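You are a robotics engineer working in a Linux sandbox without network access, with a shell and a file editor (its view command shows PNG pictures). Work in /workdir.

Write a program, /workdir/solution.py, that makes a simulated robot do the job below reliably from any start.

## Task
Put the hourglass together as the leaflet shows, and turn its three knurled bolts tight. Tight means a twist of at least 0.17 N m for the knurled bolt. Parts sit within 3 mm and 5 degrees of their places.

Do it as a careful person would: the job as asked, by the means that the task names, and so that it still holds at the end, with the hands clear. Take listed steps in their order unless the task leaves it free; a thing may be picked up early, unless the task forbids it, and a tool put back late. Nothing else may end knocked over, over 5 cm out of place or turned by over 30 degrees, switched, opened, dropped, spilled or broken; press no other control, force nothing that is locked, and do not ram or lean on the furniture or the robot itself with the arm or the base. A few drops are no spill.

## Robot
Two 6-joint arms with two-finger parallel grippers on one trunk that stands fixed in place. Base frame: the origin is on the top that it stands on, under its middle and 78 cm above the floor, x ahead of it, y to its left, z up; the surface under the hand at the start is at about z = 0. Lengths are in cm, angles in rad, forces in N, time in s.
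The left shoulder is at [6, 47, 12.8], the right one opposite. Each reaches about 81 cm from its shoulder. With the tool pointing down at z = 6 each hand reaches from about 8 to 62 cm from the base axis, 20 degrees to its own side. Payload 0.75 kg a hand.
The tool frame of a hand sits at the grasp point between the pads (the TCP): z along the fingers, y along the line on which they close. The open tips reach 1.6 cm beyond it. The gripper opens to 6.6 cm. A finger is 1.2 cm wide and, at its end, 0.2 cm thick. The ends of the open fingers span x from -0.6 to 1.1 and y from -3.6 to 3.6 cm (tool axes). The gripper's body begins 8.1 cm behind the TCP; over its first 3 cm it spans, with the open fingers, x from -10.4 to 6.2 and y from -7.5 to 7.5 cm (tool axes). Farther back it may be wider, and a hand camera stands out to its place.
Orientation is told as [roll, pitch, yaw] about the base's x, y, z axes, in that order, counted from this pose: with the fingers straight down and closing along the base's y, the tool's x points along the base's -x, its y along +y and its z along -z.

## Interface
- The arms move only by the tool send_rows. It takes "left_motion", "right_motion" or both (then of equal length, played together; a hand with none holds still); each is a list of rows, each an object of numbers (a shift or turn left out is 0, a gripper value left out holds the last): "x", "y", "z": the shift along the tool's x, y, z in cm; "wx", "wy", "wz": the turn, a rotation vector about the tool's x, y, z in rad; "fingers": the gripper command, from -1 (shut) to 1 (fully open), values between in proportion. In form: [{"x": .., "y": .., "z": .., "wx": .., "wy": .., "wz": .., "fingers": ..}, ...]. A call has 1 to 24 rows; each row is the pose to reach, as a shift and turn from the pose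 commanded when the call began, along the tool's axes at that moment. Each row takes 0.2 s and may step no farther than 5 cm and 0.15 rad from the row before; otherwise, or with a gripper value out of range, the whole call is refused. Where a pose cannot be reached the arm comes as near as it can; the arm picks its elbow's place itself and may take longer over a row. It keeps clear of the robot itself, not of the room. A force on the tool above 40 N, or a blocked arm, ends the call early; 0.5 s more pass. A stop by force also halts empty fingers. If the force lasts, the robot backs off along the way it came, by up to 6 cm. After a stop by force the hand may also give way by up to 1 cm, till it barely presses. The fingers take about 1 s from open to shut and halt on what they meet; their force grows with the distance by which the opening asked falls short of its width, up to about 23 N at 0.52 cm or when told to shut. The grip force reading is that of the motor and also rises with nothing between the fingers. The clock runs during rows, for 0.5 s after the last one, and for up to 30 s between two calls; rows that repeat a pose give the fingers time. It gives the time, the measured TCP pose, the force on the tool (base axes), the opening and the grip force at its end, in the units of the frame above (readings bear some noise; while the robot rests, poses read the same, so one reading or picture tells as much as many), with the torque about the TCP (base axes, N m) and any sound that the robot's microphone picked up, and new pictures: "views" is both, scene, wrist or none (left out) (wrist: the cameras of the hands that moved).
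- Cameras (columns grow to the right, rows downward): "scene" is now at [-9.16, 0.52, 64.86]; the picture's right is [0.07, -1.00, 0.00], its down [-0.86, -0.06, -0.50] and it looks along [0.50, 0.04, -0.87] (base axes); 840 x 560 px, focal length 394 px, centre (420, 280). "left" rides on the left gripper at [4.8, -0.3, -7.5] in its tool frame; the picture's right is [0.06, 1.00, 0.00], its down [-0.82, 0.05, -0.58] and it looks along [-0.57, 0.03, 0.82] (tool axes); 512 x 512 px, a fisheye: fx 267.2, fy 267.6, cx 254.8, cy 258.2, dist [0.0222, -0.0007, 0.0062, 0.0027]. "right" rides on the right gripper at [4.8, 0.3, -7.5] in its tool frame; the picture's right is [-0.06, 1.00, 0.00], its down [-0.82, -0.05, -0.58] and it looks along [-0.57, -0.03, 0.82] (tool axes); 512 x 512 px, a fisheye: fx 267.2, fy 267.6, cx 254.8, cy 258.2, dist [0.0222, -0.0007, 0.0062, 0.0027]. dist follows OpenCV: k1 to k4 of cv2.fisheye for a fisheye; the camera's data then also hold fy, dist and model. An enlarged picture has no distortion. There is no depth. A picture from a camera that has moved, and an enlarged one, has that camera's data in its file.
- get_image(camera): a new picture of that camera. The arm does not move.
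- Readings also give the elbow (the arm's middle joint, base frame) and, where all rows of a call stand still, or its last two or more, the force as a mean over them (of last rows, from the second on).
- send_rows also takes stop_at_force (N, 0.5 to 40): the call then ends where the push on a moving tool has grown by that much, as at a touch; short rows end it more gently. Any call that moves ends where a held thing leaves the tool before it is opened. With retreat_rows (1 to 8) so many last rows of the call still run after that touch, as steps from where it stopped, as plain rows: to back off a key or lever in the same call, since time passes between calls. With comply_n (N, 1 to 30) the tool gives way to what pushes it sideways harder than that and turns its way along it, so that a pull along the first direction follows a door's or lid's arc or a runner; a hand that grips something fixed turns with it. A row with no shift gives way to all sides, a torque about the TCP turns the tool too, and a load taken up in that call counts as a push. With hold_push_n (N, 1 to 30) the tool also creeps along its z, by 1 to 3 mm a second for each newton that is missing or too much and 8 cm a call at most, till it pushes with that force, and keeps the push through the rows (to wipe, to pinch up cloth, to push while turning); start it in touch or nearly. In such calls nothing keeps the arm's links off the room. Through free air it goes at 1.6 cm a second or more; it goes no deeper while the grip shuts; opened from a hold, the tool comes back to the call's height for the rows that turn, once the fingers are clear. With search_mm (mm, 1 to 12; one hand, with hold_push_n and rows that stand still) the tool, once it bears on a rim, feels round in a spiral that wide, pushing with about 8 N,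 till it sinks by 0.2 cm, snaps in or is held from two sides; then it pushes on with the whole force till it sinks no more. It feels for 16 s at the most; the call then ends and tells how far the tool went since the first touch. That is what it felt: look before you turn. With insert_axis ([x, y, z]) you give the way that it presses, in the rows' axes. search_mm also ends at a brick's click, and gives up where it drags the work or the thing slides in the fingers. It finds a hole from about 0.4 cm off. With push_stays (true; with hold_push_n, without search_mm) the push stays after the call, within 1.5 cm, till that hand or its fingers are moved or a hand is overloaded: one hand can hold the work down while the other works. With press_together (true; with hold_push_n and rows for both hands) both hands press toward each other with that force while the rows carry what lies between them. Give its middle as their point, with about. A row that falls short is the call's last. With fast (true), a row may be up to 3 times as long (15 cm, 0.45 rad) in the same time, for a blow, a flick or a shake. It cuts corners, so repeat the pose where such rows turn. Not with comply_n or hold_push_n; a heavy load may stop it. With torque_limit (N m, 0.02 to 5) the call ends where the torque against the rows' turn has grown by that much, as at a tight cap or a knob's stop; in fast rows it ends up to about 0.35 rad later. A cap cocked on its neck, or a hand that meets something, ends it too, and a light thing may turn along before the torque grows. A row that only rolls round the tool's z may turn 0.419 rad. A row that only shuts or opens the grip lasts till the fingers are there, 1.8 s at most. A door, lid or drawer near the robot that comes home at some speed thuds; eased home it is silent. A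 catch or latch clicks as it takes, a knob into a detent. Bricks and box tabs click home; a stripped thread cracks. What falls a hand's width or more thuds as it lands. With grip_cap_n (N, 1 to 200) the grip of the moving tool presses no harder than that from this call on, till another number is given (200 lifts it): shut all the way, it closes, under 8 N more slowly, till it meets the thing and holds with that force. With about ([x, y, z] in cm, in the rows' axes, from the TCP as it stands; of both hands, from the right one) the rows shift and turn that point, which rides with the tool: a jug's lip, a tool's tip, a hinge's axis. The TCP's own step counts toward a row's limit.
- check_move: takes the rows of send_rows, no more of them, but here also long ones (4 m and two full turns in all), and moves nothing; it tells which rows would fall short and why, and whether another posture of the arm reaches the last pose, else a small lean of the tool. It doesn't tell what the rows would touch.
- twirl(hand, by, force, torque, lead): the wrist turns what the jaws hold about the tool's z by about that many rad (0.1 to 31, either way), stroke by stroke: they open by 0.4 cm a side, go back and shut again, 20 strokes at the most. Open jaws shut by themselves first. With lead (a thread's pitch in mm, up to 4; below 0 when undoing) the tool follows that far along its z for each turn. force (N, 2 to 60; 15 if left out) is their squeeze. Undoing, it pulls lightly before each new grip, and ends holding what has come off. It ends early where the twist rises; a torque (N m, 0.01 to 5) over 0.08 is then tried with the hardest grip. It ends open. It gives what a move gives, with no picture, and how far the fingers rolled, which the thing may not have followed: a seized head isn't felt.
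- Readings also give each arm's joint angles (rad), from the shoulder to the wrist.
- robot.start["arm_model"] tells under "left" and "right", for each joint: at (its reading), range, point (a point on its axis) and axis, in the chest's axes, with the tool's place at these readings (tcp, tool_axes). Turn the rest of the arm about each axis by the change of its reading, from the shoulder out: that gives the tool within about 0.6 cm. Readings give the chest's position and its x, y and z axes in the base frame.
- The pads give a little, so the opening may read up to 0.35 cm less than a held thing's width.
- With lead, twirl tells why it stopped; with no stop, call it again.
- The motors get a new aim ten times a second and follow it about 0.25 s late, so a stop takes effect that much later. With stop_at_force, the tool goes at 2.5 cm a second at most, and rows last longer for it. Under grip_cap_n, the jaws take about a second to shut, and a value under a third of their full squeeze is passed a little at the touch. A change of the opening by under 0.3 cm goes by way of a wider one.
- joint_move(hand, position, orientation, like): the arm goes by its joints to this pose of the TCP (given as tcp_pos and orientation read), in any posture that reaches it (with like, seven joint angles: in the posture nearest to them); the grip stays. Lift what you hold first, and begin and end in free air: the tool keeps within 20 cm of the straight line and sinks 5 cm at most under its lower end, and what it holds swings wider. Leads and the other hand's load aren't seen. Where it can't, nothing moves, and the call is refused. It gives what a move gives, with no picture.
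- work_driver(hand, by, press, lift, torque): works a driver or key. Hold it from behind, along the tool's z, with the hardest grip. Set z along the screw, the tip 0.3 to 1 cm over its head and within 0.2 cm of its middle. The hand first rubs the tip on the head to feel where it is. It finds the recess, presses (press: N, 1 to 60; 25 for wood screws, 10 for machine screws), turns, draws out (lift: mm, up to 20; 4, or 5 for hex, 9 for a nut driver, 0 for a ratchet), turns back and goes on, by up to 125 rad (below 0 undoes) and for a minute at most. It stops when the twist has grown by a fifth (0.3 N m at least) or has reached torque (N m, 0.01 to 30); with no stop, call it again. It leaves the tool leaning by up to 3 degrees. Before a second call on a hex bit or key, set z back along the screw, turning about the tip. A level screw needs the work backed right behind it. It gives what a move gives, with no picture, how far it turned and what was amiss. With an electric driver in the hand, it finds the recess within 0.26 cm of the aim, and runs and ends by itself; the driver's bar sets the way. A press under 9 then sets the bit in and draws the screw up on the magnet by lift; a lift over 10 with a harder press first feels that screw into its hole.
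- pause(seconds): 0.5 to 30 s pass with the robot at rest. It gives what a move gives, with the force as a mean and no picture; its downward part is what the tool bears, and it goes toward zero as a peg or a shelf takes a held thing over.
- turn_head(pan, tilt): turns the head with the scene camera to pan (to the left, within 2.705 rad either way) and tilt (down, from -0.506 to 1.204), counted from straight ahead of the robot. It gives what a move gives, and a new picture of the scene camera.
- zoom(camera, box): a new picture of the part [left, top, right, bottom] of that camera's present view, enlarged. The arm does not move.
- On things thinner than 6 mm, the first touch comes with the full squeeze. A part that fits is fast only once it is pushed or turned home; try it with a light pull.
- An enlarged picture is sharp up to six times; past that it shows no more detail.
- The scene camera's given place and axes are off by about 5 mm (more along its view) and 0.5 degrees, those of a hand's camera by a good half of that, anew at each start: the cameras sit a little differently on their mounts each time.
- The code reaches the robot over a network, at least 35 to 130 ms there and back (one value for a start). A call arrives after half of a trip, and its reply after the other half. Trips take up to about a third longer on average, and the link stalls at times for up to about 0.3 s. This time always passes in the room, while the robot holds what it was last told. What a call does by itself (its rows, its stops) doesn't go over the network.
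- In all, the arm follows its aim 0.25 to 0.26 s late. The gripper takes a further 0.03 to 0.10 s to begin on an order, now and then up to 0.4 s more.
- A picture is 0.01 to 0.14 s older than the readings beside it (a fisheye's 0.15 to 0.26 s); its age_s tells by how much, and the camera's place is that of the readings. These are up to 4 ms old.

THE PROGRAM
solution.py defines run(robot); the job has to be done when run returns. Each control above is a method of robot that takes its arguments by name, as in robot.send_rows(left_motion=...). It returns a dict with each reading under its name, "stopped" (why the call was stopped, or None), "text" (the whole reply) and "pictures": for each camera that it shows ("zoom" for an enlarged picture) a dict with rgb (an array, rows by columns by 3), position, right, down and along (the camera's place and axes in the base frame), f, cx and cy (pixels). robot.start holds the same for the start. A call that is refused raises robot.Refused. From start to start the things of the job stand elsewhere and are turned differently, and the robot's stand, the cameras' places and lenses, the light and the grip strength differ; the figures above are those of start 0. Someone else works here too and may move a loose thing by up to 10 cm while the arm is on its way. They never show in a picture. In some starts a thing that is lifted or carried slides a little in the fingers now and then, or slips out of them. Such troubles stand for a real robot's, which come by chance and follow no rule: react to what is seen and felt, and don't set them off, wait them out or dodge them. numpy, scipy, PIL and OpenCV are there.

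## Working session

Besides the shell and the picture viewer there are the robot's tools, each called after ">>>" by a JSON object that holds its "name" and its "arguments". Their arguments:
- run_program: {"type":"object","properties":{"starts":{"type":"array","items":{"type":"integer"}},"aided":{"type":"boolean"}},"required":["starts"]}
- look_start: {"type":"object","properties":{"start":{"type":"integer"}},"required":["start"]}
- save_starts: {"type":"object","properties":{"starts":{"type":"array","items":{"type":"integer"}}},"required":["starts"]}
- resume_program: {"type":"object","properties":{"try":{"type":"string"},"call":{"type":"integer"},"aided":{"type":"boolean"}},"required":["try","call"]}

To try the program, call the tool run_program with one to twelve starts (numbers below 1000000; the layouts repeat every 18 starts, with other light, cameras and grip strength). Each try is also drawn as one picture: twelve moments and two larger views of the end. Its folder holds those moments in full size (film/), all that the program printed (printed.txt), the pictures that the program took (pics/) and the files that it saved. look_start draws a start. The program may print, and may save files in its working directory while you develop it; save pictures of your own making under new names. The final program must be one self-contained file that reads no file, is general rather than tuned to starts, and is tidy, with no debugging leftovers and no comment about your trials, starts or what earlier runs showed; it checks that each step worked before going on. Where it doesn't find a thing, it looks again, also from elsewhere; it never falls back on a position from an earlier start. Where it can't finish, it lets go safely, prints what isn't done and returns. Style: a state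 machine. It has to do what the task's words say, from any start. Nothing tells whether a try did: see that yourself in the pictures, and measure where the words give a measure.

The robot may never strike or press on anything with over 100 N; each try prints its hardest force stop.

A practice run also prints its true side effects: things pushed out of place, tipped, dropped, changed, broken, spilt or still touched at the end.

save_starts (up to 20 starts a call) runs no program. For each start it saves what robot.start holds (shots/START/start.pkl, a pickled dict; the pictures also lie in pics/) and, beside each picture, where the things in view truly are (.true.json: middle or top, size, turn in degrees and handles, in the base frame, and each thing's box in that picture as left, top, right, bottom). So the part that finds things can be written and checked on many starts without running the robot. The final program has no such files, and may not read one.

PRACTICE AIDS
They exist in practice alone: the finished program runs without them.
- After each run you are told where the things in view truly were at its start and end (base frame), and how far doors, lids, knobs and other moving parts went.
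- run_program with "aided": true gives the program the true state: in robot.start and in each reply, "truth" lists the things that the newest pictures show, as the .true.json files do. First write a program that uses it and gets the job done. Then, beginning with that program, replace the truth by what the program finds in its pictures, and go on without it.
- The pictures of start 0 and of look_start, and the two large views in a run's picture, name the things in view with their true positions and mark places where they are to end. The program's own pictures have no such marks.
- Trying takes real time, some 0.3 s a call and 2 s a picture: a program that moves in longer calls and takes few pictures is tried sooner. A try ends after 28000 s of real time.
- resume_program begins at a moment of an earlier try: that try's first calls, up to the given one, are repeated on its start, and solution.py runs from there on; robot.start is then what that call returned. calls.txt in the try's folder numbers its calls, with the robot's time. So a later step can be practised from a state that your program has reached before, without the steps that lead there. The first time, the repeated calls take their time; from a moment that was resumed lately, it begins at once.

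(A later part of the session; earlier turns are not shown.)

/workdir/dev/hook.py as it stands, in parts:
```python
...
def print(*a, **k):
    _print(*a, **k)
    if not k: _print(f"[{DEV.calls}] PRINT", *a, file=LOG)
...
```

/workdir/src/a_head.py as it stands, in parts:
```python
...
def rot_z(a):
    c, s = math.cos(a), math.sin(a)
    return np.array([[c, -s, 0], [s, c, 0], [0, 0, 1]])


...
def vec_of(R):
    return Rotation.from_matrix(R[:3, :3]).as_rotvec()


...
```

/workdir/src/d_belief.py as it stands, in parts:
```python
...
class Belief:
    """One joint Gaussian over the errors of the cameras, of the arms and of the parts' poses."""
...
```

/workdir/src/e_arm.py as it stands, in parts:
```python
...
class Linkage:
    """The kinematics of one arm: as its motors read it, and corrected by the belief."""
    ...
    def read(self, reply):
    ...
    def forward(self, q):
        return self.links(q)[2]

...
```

```bash
cd /workdir; cat src/h_job.py dev/hook.py dev/build.py dev/x_fric.py dev/dv.py dev/ov.py
```

```text
# ---------------------------------------------------------------------------- the job

# One step of the leaflet: the kind of part, the step whose part it sits on (None: the base), its
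# place on that part, and how deep it goes in.
Step = namedtuple("Step", "name kind on place depth")
STEPS = ([Step("lower ring", RING, None, UP * 1.8, 0.7), Step("sand glass", GLASS, None, UP * 2.4, 1.1),
          Step("upper ring", RING, 1, UP * 10.1, 1.1)]
         + [Step(f"pillar {k + 1}", PILLAR, None, seat + UP * 1.8, 0.7) for k, seat in enumerate(SEATS)]
         + [Step("top plate", PLATE, None, UP * 14.2, 0.7)]
         + [Step(f"bolt {k + 1}", BOLT, None, seat + UP * 1.8, 13.6) for k, seat in enumerate(SEATS)])
HOVER = 1.8


class Job:
    """The state machine. Each state is a method that does its work and names the next state."""

    def __init__(self, robot):
        self.world, self.state = World(robot), "find_base"
        self.fitted, self.shots = [], []
        self.arm = self.part = self.grasp = None

    def run(self):
        while self.state:
            self.state = getattr(self, self.state)()

    @property
    def step(self):
        return STEPS[len(self.fitted)]

    def support(self):
        return self.world.base if self.step.on is None else self.fitted[self.step.on]

    def goal(self):
        return self.support().at() @ pose(self.step.place)

    def rises(self):
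        return 0, self.step.depth / 2, self.step.depth + HOVER

    def find_base(self):
        world = self.world
        for arm in world.arms:
            arm.jump(arm.home)
        world.turn_head(0.0, 1.05)
        view = world.shoot(world.scene)
        self.shots = [Shot(view, world.scene, None)]
        if not world.place_found(world.base, world.find(BASE, self.shots, stances(BASE))):
            raise Trouble("the base is not to be seen")
        close = world.shoot(world.scene, world.base.balls())
        world.study(close, world.scene, world.base, least=0.3)
        world.turn_base(close)
        if not world.study(close, world.scene, world.base):
            raise Trouble("the base is not to be made out")
        world.map_clutter(view)
        return "calibrate"

    def calibrate(self):
        """Each hand looks at the base from several sides, which tells how its arm and camera truly stand."""
        world, shots = self.world, []
        for arm in world.arms:
            centre, seen = world.base.middle(), []
            for turn, elevation, distance, roll in ((0, 0.95, 41, 0), (0.7, 0.8, 42, 0), (0, 1.15, 33, 0.9),
                                                    (0, 1.15, 33, -0.9), (-0.7, 0.8, 42, 0), (0, 0.65, 46, 0)):
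                q = facing(arm, centre, bearing(arm, centre) + turn, elevation, distance, roll)
                if arm.leeway(q) < 0.06 or Room(world, arm).gap(q) < 4:
                    continue
                arm.follow(list(np.linspace(arm.q, q, 2 + int(norm(q - arm.q) / 0.11))[1:]), 6.6)
                seen.append(Shot(world.shoot(arm.camera), arm.camera, arm.q))
                if not world.study(seen[-1].view, arm.camera, world.base):
                    seen.pop()
            if len(seen) < 2:
                raise Trouble(f"the {arm.side} camera does not find the base")
            arm.follow(list(np.linspace(arm.q, arm.home, 2 + int(norm(arm.home - arm.q) / 0.11))[1:]))
            shots.append(seen)
        self.shots += [shot for pair in itertools.zip_longest(*shots) for shot in pair if shot]
        return "survey"

    def survey(self):
        world = self.world
        for kind, parts in itertools.groupby(world.parts[1:], lambda p: p.kind):
            found = world.find(kind, self.shots, stances(kind))
            for part in parts:
                world.place_found(part, found)
        world.map_clutter(self.shots[0].view)
        self.shots = []
        return "choose"

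    def choose(self):
        if len(self.fitted) == len(STEPS):
            return None
        loose = [p for p in self.world.parts if p.kind is self.step.kind and p.known and p not in self.fitted]
        self.part, self.arm, self.grasp = plan_grasp(self.world, loose, self.goal(), self.rises())
        return "approach"

    def approach(self):
        world, arm, part, grip = self.world, self.arm, self.part, self.step.kind.grip
        hover = UP * (part.kind.shape.height - grip.point[2] + 2.5)
        travel(world, arm, arm.joints_for(shifted(part.at() @ self.grasp, hover)), grip.opening)
        if not world.look(arm.camera, [part])[0]:
            raise Trouble(f"the {part.kind.name} is not where it was")
        for rise in (hover - 1.8 * UP, 0 * UP):
            T = shifted(part.at() @ self.grasp, rise)
            arm.glide(T)
            arm.settle(T, within=0.15, tries=2)
            if not world.look(arm.camera, [part])[0]:
                raise Trouble(f"the {part.kind.name} is not where it was")
        arm.settle(part.at() @ self.grasp)
        return "grip"

    def grip(self):
        world, arm, part, grip = self.world, self.arm, self.part, self.step.kind.grip
        arm.fingers(0.0)
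        if abs(arm.gap - grip.width) > 0.6:
            raise Trouble(f"the fingers did not close on the {part.kind.name}")
        T = part.at()
        part.put(T, [0.12, 0.12, 0.1, 0.03, 0.03, 0.01 if part.kind.turned else 0.04], arm, grip.point)
        arm.load = part
        arm.glide(shifted(arm.at(), UP * grip.rise), pace=0.8)
        if not world.look(arm.camera, [part])[0]:
            raise Trouble(f"the {part.kind.name} is not in the hand")
        return "carry"

    def carry(self):
        world, arm, part = self.world, self.arm, self.part
        grasp = inverse(part.at()) @ arm.at()
        cost, T = best_spin(Room(world, arm), part.kind, self.goal(), grasp, self.rises())
        if cost == math.inf:
            raise Trouble(f"no way to set down the {part.kind.name}")
        travel(world, arm, arm.joints_for(shifted(T, UP * self.rises()[-1])))
        watcher = world.other(arm)
        q = vantage(world, watcher, self.goal()[:3, 3] + np.outer(self.step.depth + np.array([0.2, 1.5]), UP), arm)
        if q is not None:
            travel(world, watcher, q, 6.6)
        return "align"

    def watch(self):
        """Both hands look at the held part and at the place where it goes."""
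        world, part, mouth = self.world, self.part, self.goal()[:3, 3] + UP * self.step.depth
        world.belief.loosen(part.name, [0.02, 0.02, 0.02, 0.006, 0.006, 0.003])
        near = [p for p in self.fitted if p is self.support() or part.kind in (PLATE, BOLT) and p.kind in (PILLAR, PLATE)]
        balls = np.vstack([world.base.balls(), [[*mouth, 3.0]], part.balls()])
        return [world.look(arm.camera, [world.base, *near, part], balls)[-1] for arm in (self.arm, world.other(self.arm))]

    def miss(self):
        """The held part's offset from its place, in the axes of that place."""
        return inverse(self.goal()) @ self.part.at()

    def tool_for(self, height):
        """The tool pose that holds the part upright, so high over its place."""
        miss = self.miss()
        R = turn_onto(miss[:3, 2], UP) @ miss[:3, :3]
        if not self.part.kind.turned:
            R = rot_z(-wrap(heading(R), THIRD)) @ R
        return self.goal() @ pose(UP * height, R) @ inverse(self.part.at()) @ self.arm.at()

    def align(self):
        depth = self.step.depth
        self.watch()
        for height, within, tries in ((0.8, 0.15, 3), (0.25, 0.06, 4)):
            for _ in range(tries):
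                T = self.tool_for(depth + height)
                self.arm.glide(T, pace=0.6)
                self.watch()
                if norm(self.miss()[:2, 3]) < within:
                    break
        return "insert"

    def insert(self):
        depth = self.step.depth
        for height in (depth - 1.5, depth / 2) if depth > 3 else ():
            self.arm.glide(self.tool_for(height), pace=0.6, free=False)
            self.watch()
        self.arm.glide(self.tool_for(-0.15), pace=0.4, free=False)
        self.watch()
        if self.miss()[2, 3] > 0.2:
            raise Trouble(f"the {self.step.name} did not go in")
        return "release"

    def release(self):
        world, arm, part = self.world, self.arm, self.part
        T = part.at()
        arm.fingers(part.kind.grip.width + 1.2)
        arm.load = None
        part.put(T, [0.1, 0.1, 0.1, 0.02, 0.02, 0.01], self.support())
        arm.glide(shifted(arm.at(), UP * (part.kind.shape.height - part.kind.grip.point[2] + 2)), pace=0.8)
        self.watch()
        self.fitted.append(part)
        return "choose"


def run(robot):
    Job(robot).run()


# ======================= dev hooks (not part of the final program) =======================
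import os, pickle, sys, time, traceback, types, json
np.set_printoptions(precision=3, suppress=True, linewidth=190)
DEV = types.SimpleNamespace(calls=0, clock=0, n=0, job=None, cpu=time.process_time(), reply=None, view=None)
os.makedirs("ov", exist_ok=True); os.makedirs("ck", exist_ok=True)
LOG = open("log.txt", "w", buffering=1)
def log(*a): print(f"[{DEV.calls} {DEV.clock:.0f}s]", *a, file=LOG)
_print = print
def print(*a, **k):
    _print(*a, **k)
    if not k: _print(f"[{DEV.calls}] PRINT", *a, file=LOG)
_call = Link.call
def call(self, name, **kw):
    r = _call(self, name, **kw); DEV.calls += 1; DEV.clock = r.get("clock", DEV.clock); DEV.reply = r
    if "truth" in r: DEV.truth = r["truth"]
    if name in ("twirl", "pause") or r.get("stopped") or "out of reach" in r["text"] or "search_mm" in kw or "hold_push_n" in kw or "torque_limit" in kw:
        log("  CALL", name, {k: v for k, v in kw.items() if "motion" not in k}, "->", r.get("stopped"), "|", " ".join(l for l in r["text"].split("\n") if not l.startswith(("left_", "right_", "chest", "head", "clock"))))
    return r
Link.call = call
_follow = Arm.follow
def follow(self, path, *a, **k):
    q0 = self.q
    try: return _follow(self, path, *a, **k)
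    finally:
        T = self.at()
        log(f"  move {self.side[0]} n={len(path)} tip", apply(T, TIP).round(2), "err", (apply(T, TIP) - apply(self.at(q=path[-1]), TIP)).round(2), "dq", ((self.q - path[-1]) * 1e3).round(0), "F", self.force, "gap", self.gap, self.squeeze)
Arm.follow = follow
_fingers = Arm.fingers
def fingers(self, gap, **k):
    a = apply(self.at(), TIP); r = _fingers(self, gap, **k); log(f"  fingers {self.side[0]} {gap:.2f} -> {self.gap} f {self.squeeze} shift", (apply(self.at(), TIP) - a).round(2)); return r
Arm.fingers = fingers
_solve = Sight.solve
def solve(self, chance):
    d = self.doubt(); DEV.sight = _solve(self, chance); DEV.doubt = d; return DEV.sight
Sight.solve = solve
_study = World.study
def study(self, view, camera, part, *a, **k):
    DEV.sight = None; r = _study(self, view, camera, part, *a, **k); s = DEV.sight
    if view is not DEV.view:
        DEV.view = view; DEV.im = (255 * (view.rgb / 255.) ** (1 / 1.4)).astype(np.uint8); DEV.im[view.clear == 0, 2] += 40; DEV.name = f"ov/{DEV.calls:04d}_{camera.name}.jpg"
    if s is None: log(f"  see {camera.name[0]} {part.name}: hidden"); return r
    t = s.traced()
    if t.count:
        t.scan(4); tg, tr = t.match(np.zeros(t.count), 1.5); fin = 1.3 * max(1, .0012 * view.focal[0])
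        for u, x, y in zip(t.start, tg, tr):
            cv2.circle(DEV.im, tuple(int(c) for c in np.round(u * 16)), 12, (255, 0, 0) if not r else (0, 255, 0) if y > .4 and abs(x) < fin else (255, 0, 255), -1, cv2.LINE_AA, 4)
    cv2.imwrite(DEV.name, DEV.im[..., ::-1], [1, 90])
    log(f"  see {camera.name[0]} {part.name}: {r} n {t.count} sup {s.support:.2f} sur {s.surprise:.1f} dbt {DEV.doubt:.1f} off", s.offset[:3].round(2), s.offset[3:].round(3))
    return r
World.study = study
if hasattr(Job, "watch"):
    _watch = Job.watch
    def watch(self, *a, **k):
        r = _watch(self, *a, **k); m = self.miss(); R = self.goal()[:3, :3]
        log("  MISS", (R @ m[:3, 3]).round(3), "lean", (R @ m[:3, 2])[:2].round(3), "yaw %.3f" % wrap(heading(m), THIRD) if not self.part.kind.turned else "", r); return r
    Job.watch = watch
KINDS = {k.name: k for k in (BASE, RING, GLASS, PILLAR, PLATE, BOLT)}
class Pk(pickle.Pickler):
    def persistent_id(self, o):
        if isinstance(o, Kind): return ("kind", o.name)
        if o is DEV.robot: return ("robot", 0)
        if isinstance(o, (type, types.FunctionType)) and globals().get(o.__name__) is o and o.__module__ == Job.__module__: return ("global", o.__name__)
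class Un(pickle.Unpickler):
    def persistent_load(self, p): return KINDS[p[1]] if p[0] == "kind" else DEV.robot if p[0] == "robot" else globals()[p[1]]
import copyreg
def _mk(cls, d):
    o = cls.__new__(cls); o.__dict__.update(d); return o
def _view_state(self): return {k: v for k, v in self.__dict__.items() if k not in ("smooth",)}
def _view_set(self, d): self.__dict__.update(d); self.smooth = cv2.GaussianBlur(self.rgb.astype(np.float32), (0, 0), 0.8)
View.__getstate__, View.__setstate__ = _view_state, _view_set
def wrap_state(name):
    f = getattr(Job, name)
    def g(self):
        if self.state == name and not getattr(DEV, "inside", 0):
            log(f"STATE {name} step {len(self.fitted)} cpu {time.process_time() - DEV.cpu:.0f}", getattr(self.arm, "side", ""), getattr(self.part, "name", ""))
            if name in ("survey", "choose", "carry", "align", "insert", "release", "tighten", "recover", "grip"):
                with open(f"ck/{DEV.calls:04d}_{name}.pkl", "wb") as o: Pk(o).dump((self, DEV.calls))
        try: r = f(self)
        except Trouble as e: log("TROUBLE", e); raise
        if name == "survey":
            for p in self.world.parts: log("  part", p.name, p.middle().round(1) if p.known else None)
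        if name == "choose" and r == "approach":
            T = self.part.at() @ self.grasp; log("  grasp", self.arm.side, self.part.name, "tool z", T[:3, 2].round(2), "q", self.arm.joints_for(T).round(2))
        return r
    setattr(Job, name, g)
import re as _re, inspect as _ins
for _n in STATE_NAMES: 
    if hasattr(Job, _n): wrap_state(_n)
_run = run
def run(robot):
    DEV.robot = robot
    try:
        if RESUME:
            with open(RESUME, "rb") as f: job, DEV.calls = Un(f).load()
            for arm in job.world.arms: arm.read(robot.start)
            if "experiment" in globals(): experiment(job)
            else: job.run()
        else: _run(robot)
    except Exception:
        _print(traceback.format_exc()[-900:]); log(traceback.format_exc())
    _print("calls", DEV.calls, "clock", DEV.clock, "cpu %.0f" % (time.process_time() - DEV.cpu))
"""build.py final | dev [checkpoint [experiment.py]]"""
import glob,sys,re,os
src=''.join(open(f).read() for f in sorted(glob.glob('/workdir/src/*.py'))).rstrip()+'\n'
if sys.argv[1]=='dev':
    job=open('/workdir/src/h_job.py').read()
    names=sorted(set(re.findall(r'"([a-z_]+)"',job))&set(re.findall(r'def (\w+)\(self\)',job)))
    ck=os.path.abspath(glob.glob(sys.argv[2])[0]) if len(sys.argv)>2 and sys.argv[2]!='-' else None
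    src+=f'\nSTATE_NAMES = {names!r}\nRESUME = {ck!r}\n'+open('/workdir/dev/hook.py').read()
    if len(sys.argv)>3: src+=open(sys.argv[3]).read()
    print(ck)
compile(src,'solution.py','exec'); open('/workdir/solution.py','w').write(src)

def _run(robot):
    w = World(robot); data = []
    for arm in w.arms: arm.jump(arm.home)
    def go(aims, hold=2, tag=""):
        kw = {}
        for arm, aim in zip(w.arms, aims):
            back = inverse(arm.forward(arm.aim)); n = int(np.abs(aim - arm.aim).sum() / 0.11) + 1
            seq = list(np.linspace(arm.aim, aim, n + 1)[1:]) + [aim] * hold
            kw[arm.side + "_motion"] = [dict(zip(("x", "y", "z", "wx", "wy", "wz"), untwist(back @ arm.forward(a)).tolist())) for a in seq]
        r = w.link.call("send_rows", **kw)
        for arm, aim in zip(w.arms, aims): arm.aim = aim
        data.append((tag, r["clock"], [a.aim.copy() for a in w.arms], [a.q.copy() for a in w.arms], [a.force for a in w.arms]))
    A = np.array([16, 48, 28, 16, 20, 16]) * 1e-3; rng = np.random.default_rng(1)
    for r_, z, pitch in ((22, 22, .2), (32, 21, .3), (42, 21, .3), (52, 21, .45), (62, 22, .7), (50, 32, .55)):
        a = w.arms[1]; az = 0.25
        q0 = a.solve(pose(a.shoulder * [1, 1, 0] + [r_ * math.cos(az), r_ * math.sin(az), z], tool_axes(az + .3, pitch)))
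        mid = (a.aim + q0) / 2; go([mid, mid], 0, "big"); go([q0 - 2 * A] * 2, 2, "big"); go([q0 + A] * 2, 2, "big")
        go([q0 + A] * 2, 2, "hold"); go([q0 + A] * 2, 10, "hold")
        for s in list(np.linspace(1, -1, 9)[1:]) + list(np.linspace(-1, 1, 9)[1:]): go([q0 + s * A] * 2, 2, "stair")
        for i in range(10):
            d = A * rng.uniform(-1, 1, 6); go([q0 + d] * 2, 2, "rand")
    pickle.dump(data, open("fric.pkl", "wb"))
import sys,glob,pickle,os,time,json
sys.path.insert(0,'/workdir/dev'); from mont import mont
for f in sorted(glob.glob('/workdir/src/*.py')): exec(compile(open(f).read(),f,'exec'))
np.set_printoptions(precision=3,suppress=True,linewidth=170)
exec(open('/workdir/dev/draw.py').read())
import sys,glob; sys.path.insert(0,'/workdir/dev'); from mont import mont
d=glob.glob(f'/workdir/runs/{sys.argv[1]}')[0]
fs=[(glob.glob(f'{d}/ov/{int(a):04d}*.jpg')+glob.glob(f'{d}/pics/{int(a):03d}*.png'))[0] if a.isdigit() else glob.glob(f'{d}/pics/{int(a[1:]):03d}*.png')[0] for a in sys.argv[3:]]
mont(fs,int(sys.argv[2]),h=512)
```

```bash
cd /workdir; cat > /tmp/fr.py <<'E'
import pickle,numpy as np,matplotlib
E
python3 -c "import matplotlib; print(matplotlib.__version__)"; cat > /tmp/fr.py <<'E'
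import pickle,numpy as np
np.set_printoptions(precision=1,suppress=True,linewidth=200)
for run in ('008_start0',):
    d=pickle.load(open(f'/workdir/runs/{run}/fric.pkl','rb'))
    print(len(d))
    for k in (1,3):
      for i in range(31*k,31*k+31):
        tag,c,aim,q,f=d[i]
        print(tag.ljust(5),'%.1f'%c,'aim',((aim[1]-d[31*k+8][2][1])*1e3).round(0),'aim-q R',(aim[1]-q[1])*1e3,'L',(aim[0]-q[0])*1e3,f[1])
      print(d[31*k+8][2][1].round(2).tolist())
E
python3 /tmp/fr.py
```

```text
186
big   46.8 aim [  -4. -161.   90.  -15.  115.   12.] aim-q R [ -5.3   2.1 -15.    2.6  -6.2  -5.3] L [  2.    2.7 -10.9   3.1  -9.7  -0.7] [-2.2 -0.7 -1.2]
big   48.8 aim [-32. -96. -56. -32. -40. -32.] aim-q R [ -5.2   0.6 -11.5   2.8 -11.4  -2.1] L [  3.8  -4.4  -5.8  -5.8 -13.8   7.5] [-0.8 -0.4 -1.6]
big   50.5 aim [16. 48. 28. 16. 20. 16.] aim-q R [-1.5  1.8  1.2  5.3  0.1 -4.5] L [ 5.7 -9.   7.4 -0.3  7.6  5.3] [ 0.5 -0.1  0.9]
hold  51.7 aim [16. 48. 28. 16. 20. 16.] aim-q R [-0.9  2.  -0.1  4.1  0.7 -3.4] L [ 5.2 -8.9  5.7  0.1  8.2  4.8] [-0.6  0.2 -0.1]
hold  54.5 aim [16. 48. 28. 16. 20. 16.] aim-q R [-1.5  2.6 -1.2  4.6  0.3 -4.1] L [  4.8 -10.1   4.8  -0.7   6.8   4.8] [-0.3  0.2  0.8]
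stair 55.7 aim [12. 36. 21. 12. 15. 12.] aim-q R [ -4.7 -10.7  -6.7   2.2  -6.5  -8. ] L [  1.6 -21.3  -2.8  -2.1   0.5   0.5] [-0.9  0.5 -0.6]
stair 56.9 aim [ 8. 24. 14.  8. 10.  8.] aim-q R [ -5.2 -22.6  -8.8   2.8  -9.6 -10.5] L [  3.1 -33.9  -8.   -5.5  -4.7   1.6] [-0.1 -1.1 -2.6]
stair 58.1 aim [ 4. 12.  7.  4.  5.  4.] aim-q R [ -5.5 -26.6 -11.1   3.2  -7.9 -10.4] L [  1.8 -29.3 -12.6  -1.7  -1.4   1. ] [ 0.4  0.4 -2.8]
stair 59.3 aim [0. 0. 0. 0. 0. 0.] aim-q R [ -2.9 -23.  -15.    5.4  -2.7  -7.9] L [ -0.8 -28.7  -9.1   2.   -6.4  -1.7] [ 0.6 -0.4 -1.1]
stair 60.5 aim [ -4. -12.  -7.  -4.  -5.  -4.] aim-q R [ -0.1 -23.3 -14.1   0.2  -7.6  -4.7] L [  0.9 -30.   -9.2   0.9  -6.6   0.9] [-0.5  0.  -1. ]
stair 61.7 aim [ -8. -24. -14.  -8. -10.  -8.] aim-q R [ -4.3 -19.8 -17.9   3.2  -1.6  -8.8] L [ -0.3 -27.9 -10.   -3.9  -4.1   0.6] [ 0.5 -0.1 -1.5]
stair 62.9 aim [-12. -36. -21. -12. -15. -12.] aim-q R [ -6.1 -25.3  -9.2   2.6  -7.1 -11.6] L [ -3.1 -29.6  -6.1  -3.4  -8.   -0.7] [-0.9  0.4 -2.2]
stair 64.1 aim [-16. -48. -28. -16. -20. -16.] aim-q R [ -8.9 -22.  -11.9   7.7  -3.3 -15.7] L [ -1.8 -28.9  -8.5  -5.4  -5.3   3.9] [-0.3  0.8 -1. ]
stair 65.3 aim [-12. -36. -21. -12. -15. -12.] aim-q R [ -2.2 -11.1  -3.4   4.3  -0.4  -6.4] L [  0.8 -16.9  -1.   -2.    0.9   4.8] [1.2 0.3 0.7]
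stair 66.5 aim [ -8. -24. -14.  -8. -10.  -8.] aim-q R [ 2.6  1.3 -3.6 -0.6  0.6  6.4] L [ 1.9 -4.3  1.8  1.   0.4  5.2] [0.5 0.6 1.7]
stair 67.7 aim [ -4. -12.  -7.  -4.  -5.  -4.] aim-q R [-4.3  0.6  1.6  5.  -3.4 -2.3] L [-3.6  0.9 -0.7  6.5  2.4 -2.1] [-1.5  0.5  0.9]
stair 68.9 aim [0. 0. 0. 0. 0. 0.] aim-q R [-1.   0.7 -3.   2.  -0.1  3.3] L [-2.7  1.7 -4.2  5.   6.7 -1.4] [0.  0.6 0.1]
stair 70.1 aim [ 4. 12.  7.  4.  5.  4.] aim-q R [-4.5 -0.8 -3.6  6.4  1.5 -7.5] L [-4.3  2.9  0.6  7.1  3.5 -1.6] [ 0.1 -1.   0.8]
stair 71.2 aim [ 8. 24. 14.  8. 10.  8.] aim-q R [-1.   4.1 -6.3  4.4  6.3 -4.1] L [-4.5  3.7 -2.2  7.7  3.7 -2.4] [-0.3 -0.2  1.1]
stair 72.5 aim [12. 36. 21. 12. 15. 12.] aim-q R [ 0.   4.3 -5.9  2.   7.3 -4. ] L [-2.6  4.8 -2.6  1.4  5.2  0.1] [0.1 0.2 1.5]
stair 73.6 aim [16. 48. 28. 16. 20. 16.] aim-q R [-2.8  2.8  0.3  4.   3.8 -5.2] L [-2.1  4.  -1.5  2.8  3.7  0.9] [0.3 0.3 1.5]
rand  75.0 aim [ -7. -47.   8.   7.  13.  -7.] aim-q R [ -6.4 -21.2 -18.7   5.9   0.7  -9.5] L [-10.9 -27.8 -10.6   3.5  -3.8 -11.3] [ 0.3 -0.4 -1.9]
rand  76.4 aim [ -9.  13.  17.  15. -14.  -1.] aim-q R [  2.7   7.5 -10.1   0.9   1.    6.3] L [-6.   5.8 -2.5  3.5 -6.  -3.9] [-0.3  0.7  1.3]
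rand  77.8 aim [ 13.  -7.   5. -15.   7.  13.] aim-q R [  0.6 -14.  -18.2   2.6   5.9   0.1] L [  3.7 -15.6 -12.1  -2.   -0.3   0.5] [-0.2  0.1 -2.5]
rand  79.0 aim [10. 37.  9. -8. 11. -9.] aim-q R [ -1.1   4.9 -13.9   2.1   7.3   2.4] L [ 0.4 -0.6 -6.6  4.8  1.3 -5.2] [-0.9  0.6  0.7]
rand  80.4 aim [ 11. -42.  18. -11.  -5.  -6.] aim-q R [  3.9 -21.6  -5.9  -2.5  -5.4   6.2] L [ -1.6 -27.9   0.8   2.   -9.6  -3.7] [2.8 0.7 1. ]
rand  81.6 aim [  6. -31.  -6. -16. -10.  -3.] aim-q R [ -3.5  -9.3 -12.3   2.   -5.8  -0.9] L [ -6.8 -16.8 -12.5   1.5  -3.7  -2.2] [-1.5 -0.5 -2.2]
rand  82.8 aim [-13.  13.  -7.   7.   6.  -2.] aim-q R [ -3.5   1.5 -11.1   4.6  -1.7  -4.3] L [ -5.2   5.5 -11.7   0.3   5.1   0.2] [-2.8  0.1 -0.9]
rand  84.0 aim [ 12.  13.  17.  -5.   2. -10.] aim-q R [ 4.4 -0.2  5.5 -2.7 -8.1 -3.7] L [-1.1  3.8 -2.1  2.4 -0.3 -5.7] [ 0.5 -0.5  2. ]
rand  85.4 aim [ 16. -25. -14. -14. -10.   8.] aim-q R [  0.8 -19.7 -13.2  -0.5  -5.8   0.9] L [  1.7 -26.4  -7.2  -3.6  -8.5   2.1] [-0.3 -0.3 -1.9]
rand  86.5 aim [  6. -36.  -7.  -3.   7.  -1.] aim-q R [ -2.5 -21.6  -7.1   5.   -0.3  -4.5] L [ -5.  -26.1   1.4   0.7  -2.6  -5.7] [ 1.2  0.6 -1.1]
[0.18, -0.31, 1.98, 0.11, 1.19, -0.39]
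big   128.8 aim [   3. -126.  138.  -31.   54.   11.] aim-q R [  1.8  -4.5 -15.3   2.1  -3.8   1.5] L [ -2.6  -5.5  -8.7   5.4  -9.2 -10.1] [-3.5 -0.8 -1. ]
big   130.6 aim [-32. -96. -56. -32. -40. -32.] aim-q R [  0.3 -11.6  -1.1  -0.6 -14.6   2.6] L [ -9.3  -9.5   2.1   5.1 -10.7 -13.7] [-4.4 -0.6 -1.7]
big   132.4 aim [16. 48. 28. 16. 20. 16.] aim-q R [  1.5   4.3 -20.5   5.2  11.    1.9] L [ 2.8 -6.3 12.7  5.8 -3.2 -1.2] [-0.1 -0.1  1.7]
hold  133.6 aim [16. 48. 28. 16. 20. 16.] aim-q R [  1.4   4.8 -22.9   5.1  12.9   2.2] L [ 3.6 -7.1 11.4  3.4 -3.1  1.7] [-0.4 -0.6  1. ]
hold  136.4 aim [16. 48. 28. 16. 20. 16.] aim-q R [  1.3   2.5 -21.3   4.7   9.1   2.2] L [ 3.5 -9.4 12.2  2.9 -6.   1.9] [-0.1  0.4  0.3]
stair 137.6 aim [12. 36. 21. 12. 15. 12.] aim-q R [  0.   -7.8 -31.2  -2.    8.4   2.3] L [ -0.5 -20.9   3.6  -1.7  -7.9  -2.5] [ 0.   0.3 -0.5]
stair 138.8 aim [ 8. 24. 14.  8. 10.  8.] aim-q R [ -4.1 -20.9 -21.3   0.7   0.6  -2.1] L [ -3.4 -33.5   0.5  -2.1  -9.8  -3.6] [-1.6  0.3 -2.2]
stair 140.0 aim [ 4. 12.  7.  4.  5.  4.] aim-q R [ -0.8 -32.6 -20.6   2.2  -1.2   0.3] L [ -3.6 -44.4   2.7   1.5 -13.1  -4.8] [2.  0.8 0.2]
stair 141.2 aim [0. 0. 0. 0. 0. 0.] aim-q R [  1.2 -35.1 -23.2  -3.6  -2.8   4.5] L [ -0.7 -43.2  -4.   -3.5  -7.6   1.2] [-0.6 -0.5 -1. ]
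stair 142.3 aim [ -4. -12.  -7.  -4.  -5.  -4.] aim-q R [ -1.7 -39.5 -16.2   0.1  -4.2   1.7] L [ -3.4 -46.3  -3.6  -0.2 -13.5   1.3] [-0.5 -0.4 -2. ]
stair 143.5 aim [ -8. -24. -14.  -8. -10.  -8.] aim-q R [ -0.8 -39.8 -12.6  -3.2  -8.8   3.1] L [ -1.3 -41.1  -4.6  -1.5  -7.2   0.8] [-0.4  0.5 -2.3]
stair 144.7 aim [-12. -36. -21. -12. -15. -12.] aim-q R [  0.2 -39.3 -10.9  -1.1  -7.6   0.2] L [ -0.5 -43.6  -2.2  -2.5  -7.3   1.2] [ 2.   0.6 -1.6]
stair 146.1 aim [-16. -48. -28. -16. -20. -16.] aim-q R [ -4.1 -42.6  -4.6   1.5  -9.4  -4.5] L [ -2.6 -39.3  -4.6  -0.9  -2.5  -0.3] [-0.7  0.3 -1.9]
stair 147.3 aim [-12. -36. -21. -12. -15. -12.] aim-q R [  0.4 -29.9  -6.    4.3  -2.4   0.8] L [  2.7 -27.8  -0.4   1.8  -2.5   5.3] [5.1 1.1 1.4]
stair 148.5 aim [ -8. -24. -14.  -8. -10.  -8.] aim-q R [ -0.4 -17.5  -8.1   7.3   2.    0.7] L [  2.9 -15.5   2.9   4.2  -3.6   2.9] [ 1.7 -1.   0.9]
stair 149.7 aim [ -4. -12.  -7.  -4.  -5.  -4.] aim-q R [  0.8  -4.7 -11.2   8.9   3.5   2.1] L [ 3.1 -4.7 -0.1  2.2  0.5  5.4] [ 2.2 -0.2  1.2]
stair 150.9 aim [0. 0. 0. 0. 0. 0.] aim-q R [ 2.   2.5 -8.1  5.8  4.7  2.8] L [ 1.3 -8.6  2.4  0.  -4.6  0.3] [0.2 0.3 1. ]
stair 152.1 aim [ 4. 12.  7.  4.  5.  4.] aim-q R [ 3.8 -3.4 -1.9  4.9 -0.3  5.1] L [-0.6 -1.7 -3.   2.9  0.5 -2.6] [0.8 0.7 1.7]
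stair 153.2 aim [ 8. 24. 14.  8. 10.  8.] aim-q R [ 3.1 -0.3 -7.1  3.1  5.6  5.8] L [ 0.2 -3.3  1.1  4.8  1.2 -1.1] [0.3 0.3 1.5]
stair 154.4 aim [12. 36. 21. 12. 15. 12.] aim-q R [  4.    2.2 -10.5   3.    4.6   6.5] L [-0.   0.2  1.7 10.2  1.6 -5.5] [0.6 0.1 2.1]
stair 155.6 aim [16. 48. 28. 16. 20. 16.] aim-q R [ 0.6 -1.2 -9.1  4.6  5.7  3.2] L [ 3.5 -6.4  1.6 -1.3 -7.3  2.6] [0.5 0.2 2.4]
rand  157.0 aim [  8.  -5. -16.  13. -19.  -6.] aim-q R [ -5.1 -37.7 -17.4   3.6  -5.1 -10.7] L [ -1.4 -48.   -1.8  -0.8 -16.7   0.1] [-0.4  0.5 -0.6]
rand  158.4 aim [ 16. -23.  20.   3.  12.   4.] aim-q R [  1.6 -39.6  -1.3  -1.1   0.1   1. ] L [ -0.3 -41.   -0.8   0.8  -0.4  -2.3] [4.9 1.2 0.4]
rand  159.8 aim [ -4.  25. -27.  -2.  -5.  -1.] aim-q R [ -2.3   2.8 -24.8   0.9   2.6  -2.4] L [ -3.2  -4.8  -5.6  -0.1 -18.2  -5.4] [-2.5 -0.9 -1.2]
rand  161.2 aim [-12. -27.   3.  -4.  12.   3.] aim-q R [ -4.7 -36.6  -4.7   3.9   4.7   1.2] L [ -1.8 -39.9  -2.1  -2.3  -0.2   0.2] [5.3 0.1 0.8]
rand  162.4 aim [12. 22.  6. -7. 11. -8.] aim-q R [ 4.9 -3.4 -4.1 -3.3 -5.6  0.4] L [ 5.4 -6.4 -1.3 -1.9 -3.8  0.4] [-1.7  0.5 -0.9]
rand  163.6 aim [-14.  44.   2.   9.   1.   4.] aim-q R [-1.6 -3.9 -9.9  5.  -8.   1.7] L [-1.  -4.  -2.8  3.8 -2.8  5.7] [-2.3 -0.9 -0.2]
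rand  165.0 aim [-15. -30.  10.   2. -14.  14.] aim-q R [ -2.  -34.4 -10.9   3.2  -2.9   0.5] L [  2.7 -42.    0.9  -1.2  -8.9   9.8] [4.4 0.5 0.4]
rand  166.2 aim [-11.   1. -20.   7.  -9. -12.] aim-q R [  2.   -3.3 -20.7   2.9   1.2  -1. ] L [  5.3 -10.1  -7.8   3.6  -3.7  -5.5] [-4.  -1.1 -1.4]
rand  167.4 aim [-15. -31. -17.   1.  -2.  15.] aim-q R [ -2.  -34.  -15.5   1.5  -0.7   3.4] L [  2.7 -41.   -6.1  -3.1  -2.7   4.8] [2.  0.9 0.1]
rand  168.8 aim [ 15.  28.  10.  11.  18. -15.] aim-q R [ 0.8 -3.5  2.9  2.8 -0.8 -5.2] L [ 0.9 -1.1 -0.1  3.7  3.5 -6.2] [ 0.7 -0.2  2.1]
[0.19, 0.27, 1.34, 0.17, 1.12, -0.4]Traceback (most recent call last):
  File "<string>", line 1, in <module>
    import matplotlib; print(matplotlib.__version__)
    ^^^^^^^^^^^^^^^^^
ModuleNotFoundError: No module named 'matplotlib'
```

```bash
cd /workdir; cat > /tmp/fr.py <<'E'
exec(open('/workdir/dev/dv.py').read())
np.set_printoptions(precision=1,suppress=True,linewidth=200)
st=pickle.load(open('/workdir/shots/0/start.pkl','rb'))
B=Belief(); L=[Linkage(B,s,st) for s in ('left','right')]
for run in ('008_start8',):
    d=pickle.load(open(f'/workdir/runs/{run}/fric.pkl','rb'))
    for k in (0,2,4):
      for i in range(31*k,31*k+31):
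        tag,c,aim,q,f=d[i]; out=[]
        for a in (0,1):
            Ta,Tq=L[a].forward(aim[a]),L[a].forward(q[a]); Rz=rot_z(L[a].sign*q[a][0])
            out+=[(Rz.T@(Ta[:3,3]-Tq[:3,3]))*10,(Rz.T@vec_of(Ta[:3,:3]@Tq[:3,:3].T))*1e3]
        print(tag.ljust(5),'%.1f'%c,*[' '.join('%5.1f'%v for v in o)+' |' for o in out])
      print()
E
python3 /tmp/fr.py
```

```text
big   5.5  -1.3   1.0   4.8 |  -5.8 -20.7  -0.3 |  -1.9  -1.6   4.6 |  -1.1 -26.0   1.7 |
big   7.9  -2.1   0.3   4.4 |  -0.7 -25.4  -3.5 |  -1.9  -0.2   4.3 |  -0.0 -23.5  -0.5 |
big   9.7  -0.6  -1.5  -1.1 |  -6.0   2.0  -1.1 |  -1.6   2.0  -1.0 |  -0.5   8.2   2.7 |
hold  10.9  -0.4  -1.3  -0.8 |  -6.0   2.0  -1.1 |  -1.3   1.9  -0.7 |   0.2   6.3   2.7 |
hold  13.7  -0.0  -1.2  -0.3 |  -4.4   0.4   1.1 |  -0.9   1.7   0.0 |  -1.0   3.8   2.4 |
stair 14.9   1.3  -0.4   4.3 |  -1.9 -23.2   1.1 |   0.8   0.1   4.9 |  -5.3 -20.6   2.2 |
stair 16.1   1.1   0.3   7.9 |   1.6 -35.5   0.7 |   2.7   0.3   7.9 |  -1.2 -36.4   3.3 |
stair 17.3   1.5   0.3   9.4 |   2.0 -39.1   0.5 |   2.5  -0.0   8.6 |  -3.5 -37.6   0.3 |
stair 18.5   1.4   0.9   8.9 |   2.1 -36.1   2.7 |   2.6   0.1   9.2 |  -0.1 -38.5   1.5 |
stair 19.7   0.6  -0.4   8.4 |  -2.6 -32.2   4.7 |   2.5  -1.0   9.4 |  -2.9 -37.5   0.9 |
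stair 20.9   0.3   0.4   8.5 |   2.1 -35.0   1.6 |   2.2  -1.4   8.9 |  -1.6 -36.8  -0.6 |
stair 22.1   0.8  -1.4   8.1 |   0.9 -36.5   3.1 |   2.0  -0.9   9.1 |   2.1 -35.1  -2.1 |
stair 23.3   0.6  -0.9   8.1 |   0.5 -32.7   2.9 |   1.9  -0.8   8.9 |  -0.1 -34.5  -2.9 |
stair 24.5  -0.1  -1.6   2.9 |  -2.4  -9.1   0.7 |   1.4   0.3   3.4 |   3.1 -11.0  -2.7 |
stair 25.7  -0.0  -0.7  -0.6 |  -2.9   2.5   1.3 |   0.3   0.8  -1.0 |   2.1   9.8  -1.8 |
stair 26.9  -0.4  -0.9  -1.3 |  -3.5   5.8  -0.5 |  -0.1   0.2  -0.1 |   2.8   7.6  -1.5 |
stair 28.2   0.0  -0.8  -1.1 |  -1.7   9.2  -1.0 |   0.0   0.8  -0.6 |   1.0  11.1   0.0 |
stair 29.4   0.8  -1.3  -0.4 |  -4.9  -1.3  -2.7 |  -0.1   1.2  -0.7 |  -0.1   6.4   0.4 |
stair 30.6  -0.4  -1.1  -0.8 |  -3.7   4.8  -4.0 |  -0.4   1.1  -1.0 |   5.7  10.8   1.7 |
stair 31.8   0.2  -1.4  -0.4 |  -3.2   8.1  -4.5 |  -0.4   1.6  -1.2 |   3.9   6.2   2.5 |
stair 33.0   0.0  -1.1  -0.2 |   0.4   5.1  -2.6 |  -0.5   1.4  -1.5 |   1.3  12.1   3.0 |
rand  34.4   2.8  -0.3   6.1 |  -1.2 -20.2  -2.5 |   3.5   0.5   4.3 |   0.6 -18.3   1.5 |
rand  35.8  -2.3  -1.0   4.6 |   3.1 -18.1  -2.3 |  -3.2   0.0   4.1 |  -1.4 -17.3   2.7 |
rand  37.0   3.8  -0.7   3.8 |  -3.4 -12.1   3.5 |   4.5  -0.7   3.4 |   5.4 -17.8  -5.5 |
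rand  38.4  -1.8   0.5   4.1 |   0.6 -12.3   6.3 |  -2.1  -0.4   3.9 |  -0.6 -12.3  -8.3 |
rand  39.6   3.4  -1.3   4.4 |   2.2 -14.5  -4.8 |   4.3   0.7   3.3 |  -0.7 -12.8   0.1 |
rand  41.0  -1.2  -0.1   5.6 |  -5.5 -20.3  -0.3 |  -0.9   0.7   6.8 |   7.2 -21.8  -3.5 |
rand  42.2   2.8   0.5   4.3 |   4.9 -11.9   2.6 |   3.2  -1.2   4.2 |  -2.1  -5.5  -5.7 |
rand  43.4  -1.4  -1.3   4.1 |  -1.0 -20.4  -5.7 |  -0.2  -0.0   4.9 |   2.4 -18.8  -0.9 |
rand  44.6   2.5   0.0   1.9 |  -2.8  -2.5   4.3 |   3.0  -0.2   4.1 |   1.2 -12.6  -2.2 |
rand  46.0  -2.6  -0.4   4.2 |  -2.1 -19.6  -1.7 |  -3.0   0.3   4.7 |   3.9 -13.5   8.5 |

big   88.9   3.0  -1.1   4.5 |  -2.0 -13.6  -2.8 |   4.2   0.5   5.4 |   0.8 -13.0  -1.5 |
big   90.7   2.8   2.5   7.1 |   0.0 -23.1   0.3 |   3.4  -1.4   6.8 |  -2.0 -22.9   1.8 |
big   92.5   1.7  -1.6   1.7 |  -7.3   1.1  -0.1 |   0.2   1.4   0.0 |   3.6  -0.1   3.2 |
hold  93.7   2.0  -1.4   2.2 |  -7.3   1.1  -0.1 |   0.5   1.4   0.5 |   3.6  -0.2   3.2 |
hold  96.5   2.4  -1.4   2.9 |  -6.4  -2.4   0.4 |   0.8   1.4   1.5 |   3.0  -4.6   1.8 |
stair 97.7   4.8   0.9  10.1 |  -2.2 -28.7   0.4 |   2.9  -1.0   8.8 |  -1.8 -29.0   1.7 |
stair 98.9   3.2   1.8  14.3 |  -1.2 -37.0   2.5 |   3.4  -1.5  15.0 |  -4.8 -46.5   0.5 |
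stair 100.1   1.3   1.5  17.4 |   1.2 -44.7   3.7 |   1.5  -1.5  18.4 |  -0.5 -52.9  -1.2 |
stair 101.3   1.5   1.8  20.2 |   1.5 -55.8   3.7 |   1.9  -1.1  18.7 |  -2.1 -53.9  -3.7 |
stair 102.5   0.8   0.7  19.8 |  -0.1 -52.3   5.7 |   1.1  -1.0  18.8 |   1.6 -51.7  -1.1 |
stair 103.7  -0.3   1.1  19.4 |  -2.4 -50.4   0.1 |   1.0  -1.0  19.4 |  -2.6 -55.5  -4.2 |
stair 104.9   0.3   0.8  19.6 |   0.6 -50.4   3.1 |   0.6  -1.0  20.1 |   0.8 -51.9   1.2 |
stair 106.2  -0.0   1.3  20.8 |  -1.0 -56.0   4.0 |  -0.0  -1.2  20.2 |  -1.8 -53.9  -1.8 |
stair 107.4  -1.2  -0.6  12.6 |  -2.4 -28.9   2.6 |  -1.8   0.5  12.0 |   4.9 -27.9  -0.5 |
stair 108.6  -1.2  -1.4   5.9 |  -2.4 -12.0   2.7 |  -1.7   1.3   5.8 |   5.5  -9.7   1.6 |
stair 109.8  -0.1  -0.6   1.8 |  -3.5  -0.9   0.2 |  -0.2   1.6   1.5 |   4.5   1.6   2.4 |
stair 111.0  -0.3  -1.3   1.4 |  -3.4  -0.9  -0.9 |  -0.5   1.9   1.6 |   1.7  -4.7   4.0 |
stair 112.2   0.1  -1.1   2.1 |  -3.0  -4.0  -1.9 |  -1.2   1.6  -0.6 |   2.5   3.3   5.4 |
stair 113.4   0.7  -1.2   0.4 |  -4.8   3.4  -1.7 |  -0.4   1.6   0.3 |   0.9  -0.1   4.4 |
stair 114.6   0.1  -1.4   1.5 |  -5.0  -0.3  -2.3 |  -0.5   0.7   0.9 |   1.1  -3.8  -0.8 |
stair 115.8  -0.4  -2.3   0.7 |  -4.8   2.4  -0.6 |  -0.1   0.4  -0.4 |   5.5   0.5   1.6 |
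rand  117.0   3.5   1.2  10.6 |   1.7 -35.6   1.0 |   2.8  -1.8  10.1 |  -1.5 -33.4  -1.8 |
rand  118.4  -0.4   0.4  18.1 |  -1.9 -45.2   3.7 |   0.4  -1.9  19.1 |   1.5 -52.7  -7.6 |
rand  119.8   0.1  -1.6   1.5 |  -1.7   1.0  -1.6 |   0.6   0.8  -0.2 |   3.5   4.7   1.3 |
rand  121.2   1.7   1.3  16.6 |  -1.5 -45.0   5.3 |   2.0  -1.7  14.7 |   0.2 -42.2   4.7 |
rand  122.4   0.5   1.6   1.0 |  -4.8  -1.6   6.8 |   0.5  -1.3  -0.7 |   2.0   5.9  -1.8 |
rand  123.6  -1.0  -0.3  16.3 |  -6.2 -44.9   0.9 |  -0.6   1.0  15.7 |   5.6 -43.0   0.1 |
rand  124.8  -1.9   2.1  15.5 |  -3.2 -35.4   4.1 |  -1.1  -1.0  16.6 |   3.1 -37.6  -7.4 |
rand  126.0  -1.2  -0.2   0.7 |  -0.7   0.0  -1.8 |  -0.8  -0.0   1.0 |   3.1  -1.2   2.3 |
rand  127.2  -0.5   1.2   1.0 |  -1.1   0.8   2.3 |  -0.9  -1.0   0.5 |   1.7   2.1  -3.1 |
rand  128.6  -1.0  -0.8  21.0 |  -1.3 -50.2   1.5 |  -0.6   0.4  18.5 |   1.9 -49.8   3.8 |

big   171.5   3.5   0.0   8.4 |  -6.4 -26.1   0.3 |   4.2  -0.0   9.9 |   3.2 -27.3  -3.4 |
big   173.6   2.2   2.2  10.6 |  -4.0 -25.6   6.1 |   2.3  -1.3  11.3 |   2.2 -27.8  -4.1 |
big   175.3  -0.2  -2.2   2.6 |  -6.6  -2.6  -3.7 |   0.3   2.4   4.7 |   4.8  -7.4  -0.7 |
hold  176.6  -0.2  -2.2   3.2 |  -5.7  -5.0  -2.5 |   0.4   2.3   5.5 |   5.5  -9.3  -0.7 |
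hold  179.4   0.2  -1.9   4.5 |  -6.7  -7.8  -2.5 |   0.8   1.6   6.6 |   5.6 -12.4   0.8 |
stair 180.6   2.2   1.3  14.5 |   0.4 -35.0   0.7 |   2.3  -1.6  17.0 |  -0.4 -35.0  -2.7 |
stair 181.8   0.9   0.7  22.5 |   0.3 -42.8   1.7 |   1.3  -1.6  26.2 |   4.9 -48.3  -0.3 |
stair 183.0   0.1   1.6  28.4 |   1.4 -55.1   4.4 |   0.4  -0.6  32.0 |   2.7 -59.0  -5.6 |
stair 184.2  -1.5   0.7  32.3 |  -0.6 -57.7   5.2 |  -0.5  -1.8  37.3 |  -2.2 -71.5  -2.7 |
stair 185.3  -1.8   1.1  34.0 |   1.5 -60.4   2.4 |  -1.7  -2.0  36.7 |   0.2 -65.1  -2.3 |
stair 186.6  -3.2   0.7  34.3 |  -1.0 -56.9   1.6 |  -1.3  -1.7  38.4 |   4.3 -71.6  -1.4 |
stair 187.7  -2.3   0.8  35.1 |  -3.5 -62.7   3.1 |  -3.2  -2.3  36.3 |   0.1 -68.5  -4.7 |
stair 188.9  -3.6   1.8  37.1 |  -0.7 -69.5   1.5 |  -2.6  -2.4  38.1 |   0.6 -74.9  -2.5 |
stair 190.1  -3.8  -1.1  26.0 |  -4.4 -43.8  -2.1 |  -3.2  -0.1  28.2 |   1.7 -47.2   0.8 |
stair 191.3  -2.6  -1.9  19.0 |  -4.6 -29.4  -1.1 |  -2.0   1.6  21.8 |   3.6 -33.1   4.1 |
stair 192.5  -0.9  -1.2  11.7 |  -4.3 -22.6  -3.5 |  -0.8   1.8  12.2 |   5.0 -20.2   0.8 |
stair 193.7   0.9  -2.0   7.6 |  -4.5 -15.4  -0.7 |  -0.2   2.2   3.7 |   6.1  -5.1   3.2 |
stair 194.9   1.8  -0.7   7.1 |  -2.2 -16.5  -0.3 |   0.3   2.0   4.1 |   7.1  -7.2   2.5 |
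stair 196.1   0.9  -0.9   5.1 |  -4.7 -11.3  -2.6 |   0.9   1.6   5.3 |   4.4 -10.3   0.6 |
stair 197.3   0.7  -2.1   5.6 |  -0.5 -12.5  -2.1 |   1.4   0.6   8.0 |   2.6 -16.0   2.7 |
stair 198.6   0.7  -1.9   4.2 |  -4.8  -7.4  -3.3 |  -0.2   2.7   4.4 |   5.0  -3.1   4.5 |
rand  200.0  -1.7   1.0  35.2 |  -4.3 -65.4   3.3 |  -2.2  -0.8  38.1 |   3.6 -69.9  -3.2 |
rand  201.2  -3.5  -2.7  29.1 |  -3.3 -50.8  -4.6 |  -4.3   2.7  32.5 |   3.0 -52.0   3.0 |
rand  202.6   3.2  -1.4  10.5 |  -0.5 -27.9   1.9 |   2.9   1.1  10.7 |  -3.8 -27.5  -1.1 |
rand  203.8  -1.8   1.0  20.2 | -10.2 -34.3   4.7 |  -2.8  -0.8  19.2 |   5.9 -31.7  -5.3 |
rand  205.0  -2.8  -3.1  33.9 |  -0.5 -56.6  -0.0 |  -3.9   2.2  34.1 |   5.4 -63.2   1.1 |
rand  206.2   0.8   0.1  13.0 |  -0.8 -24.3   1.0 |  -0.6  -2.1  12.4 |   0.4 -25.5  -4.6 |
rand  207.4   3.1  -2.1   9.3 |  -1.6 -20.3  -4.6 |   1.8   1.7   7.5 |   0.8 -18.5   2.6 |
rand  208.6   2.2   1.3  10.1 |  -8.2 -21.6   6.7 |   0.8  -1.1   9.0 |   7.4 -19.8  -1.7 |
rand  209.8   1.5   1.6   4.7 |   2.5 -12.2   4.1 |   0.2  -2.1   4.3 |  -1.8  -9.8  -3.8 |
rand  211.0   0.8   0.8   5.1 |  -4.3  -9.6   2.8 |   0.4  -1.7   3.2 |   2.5  -7.1  -5.4 |
```

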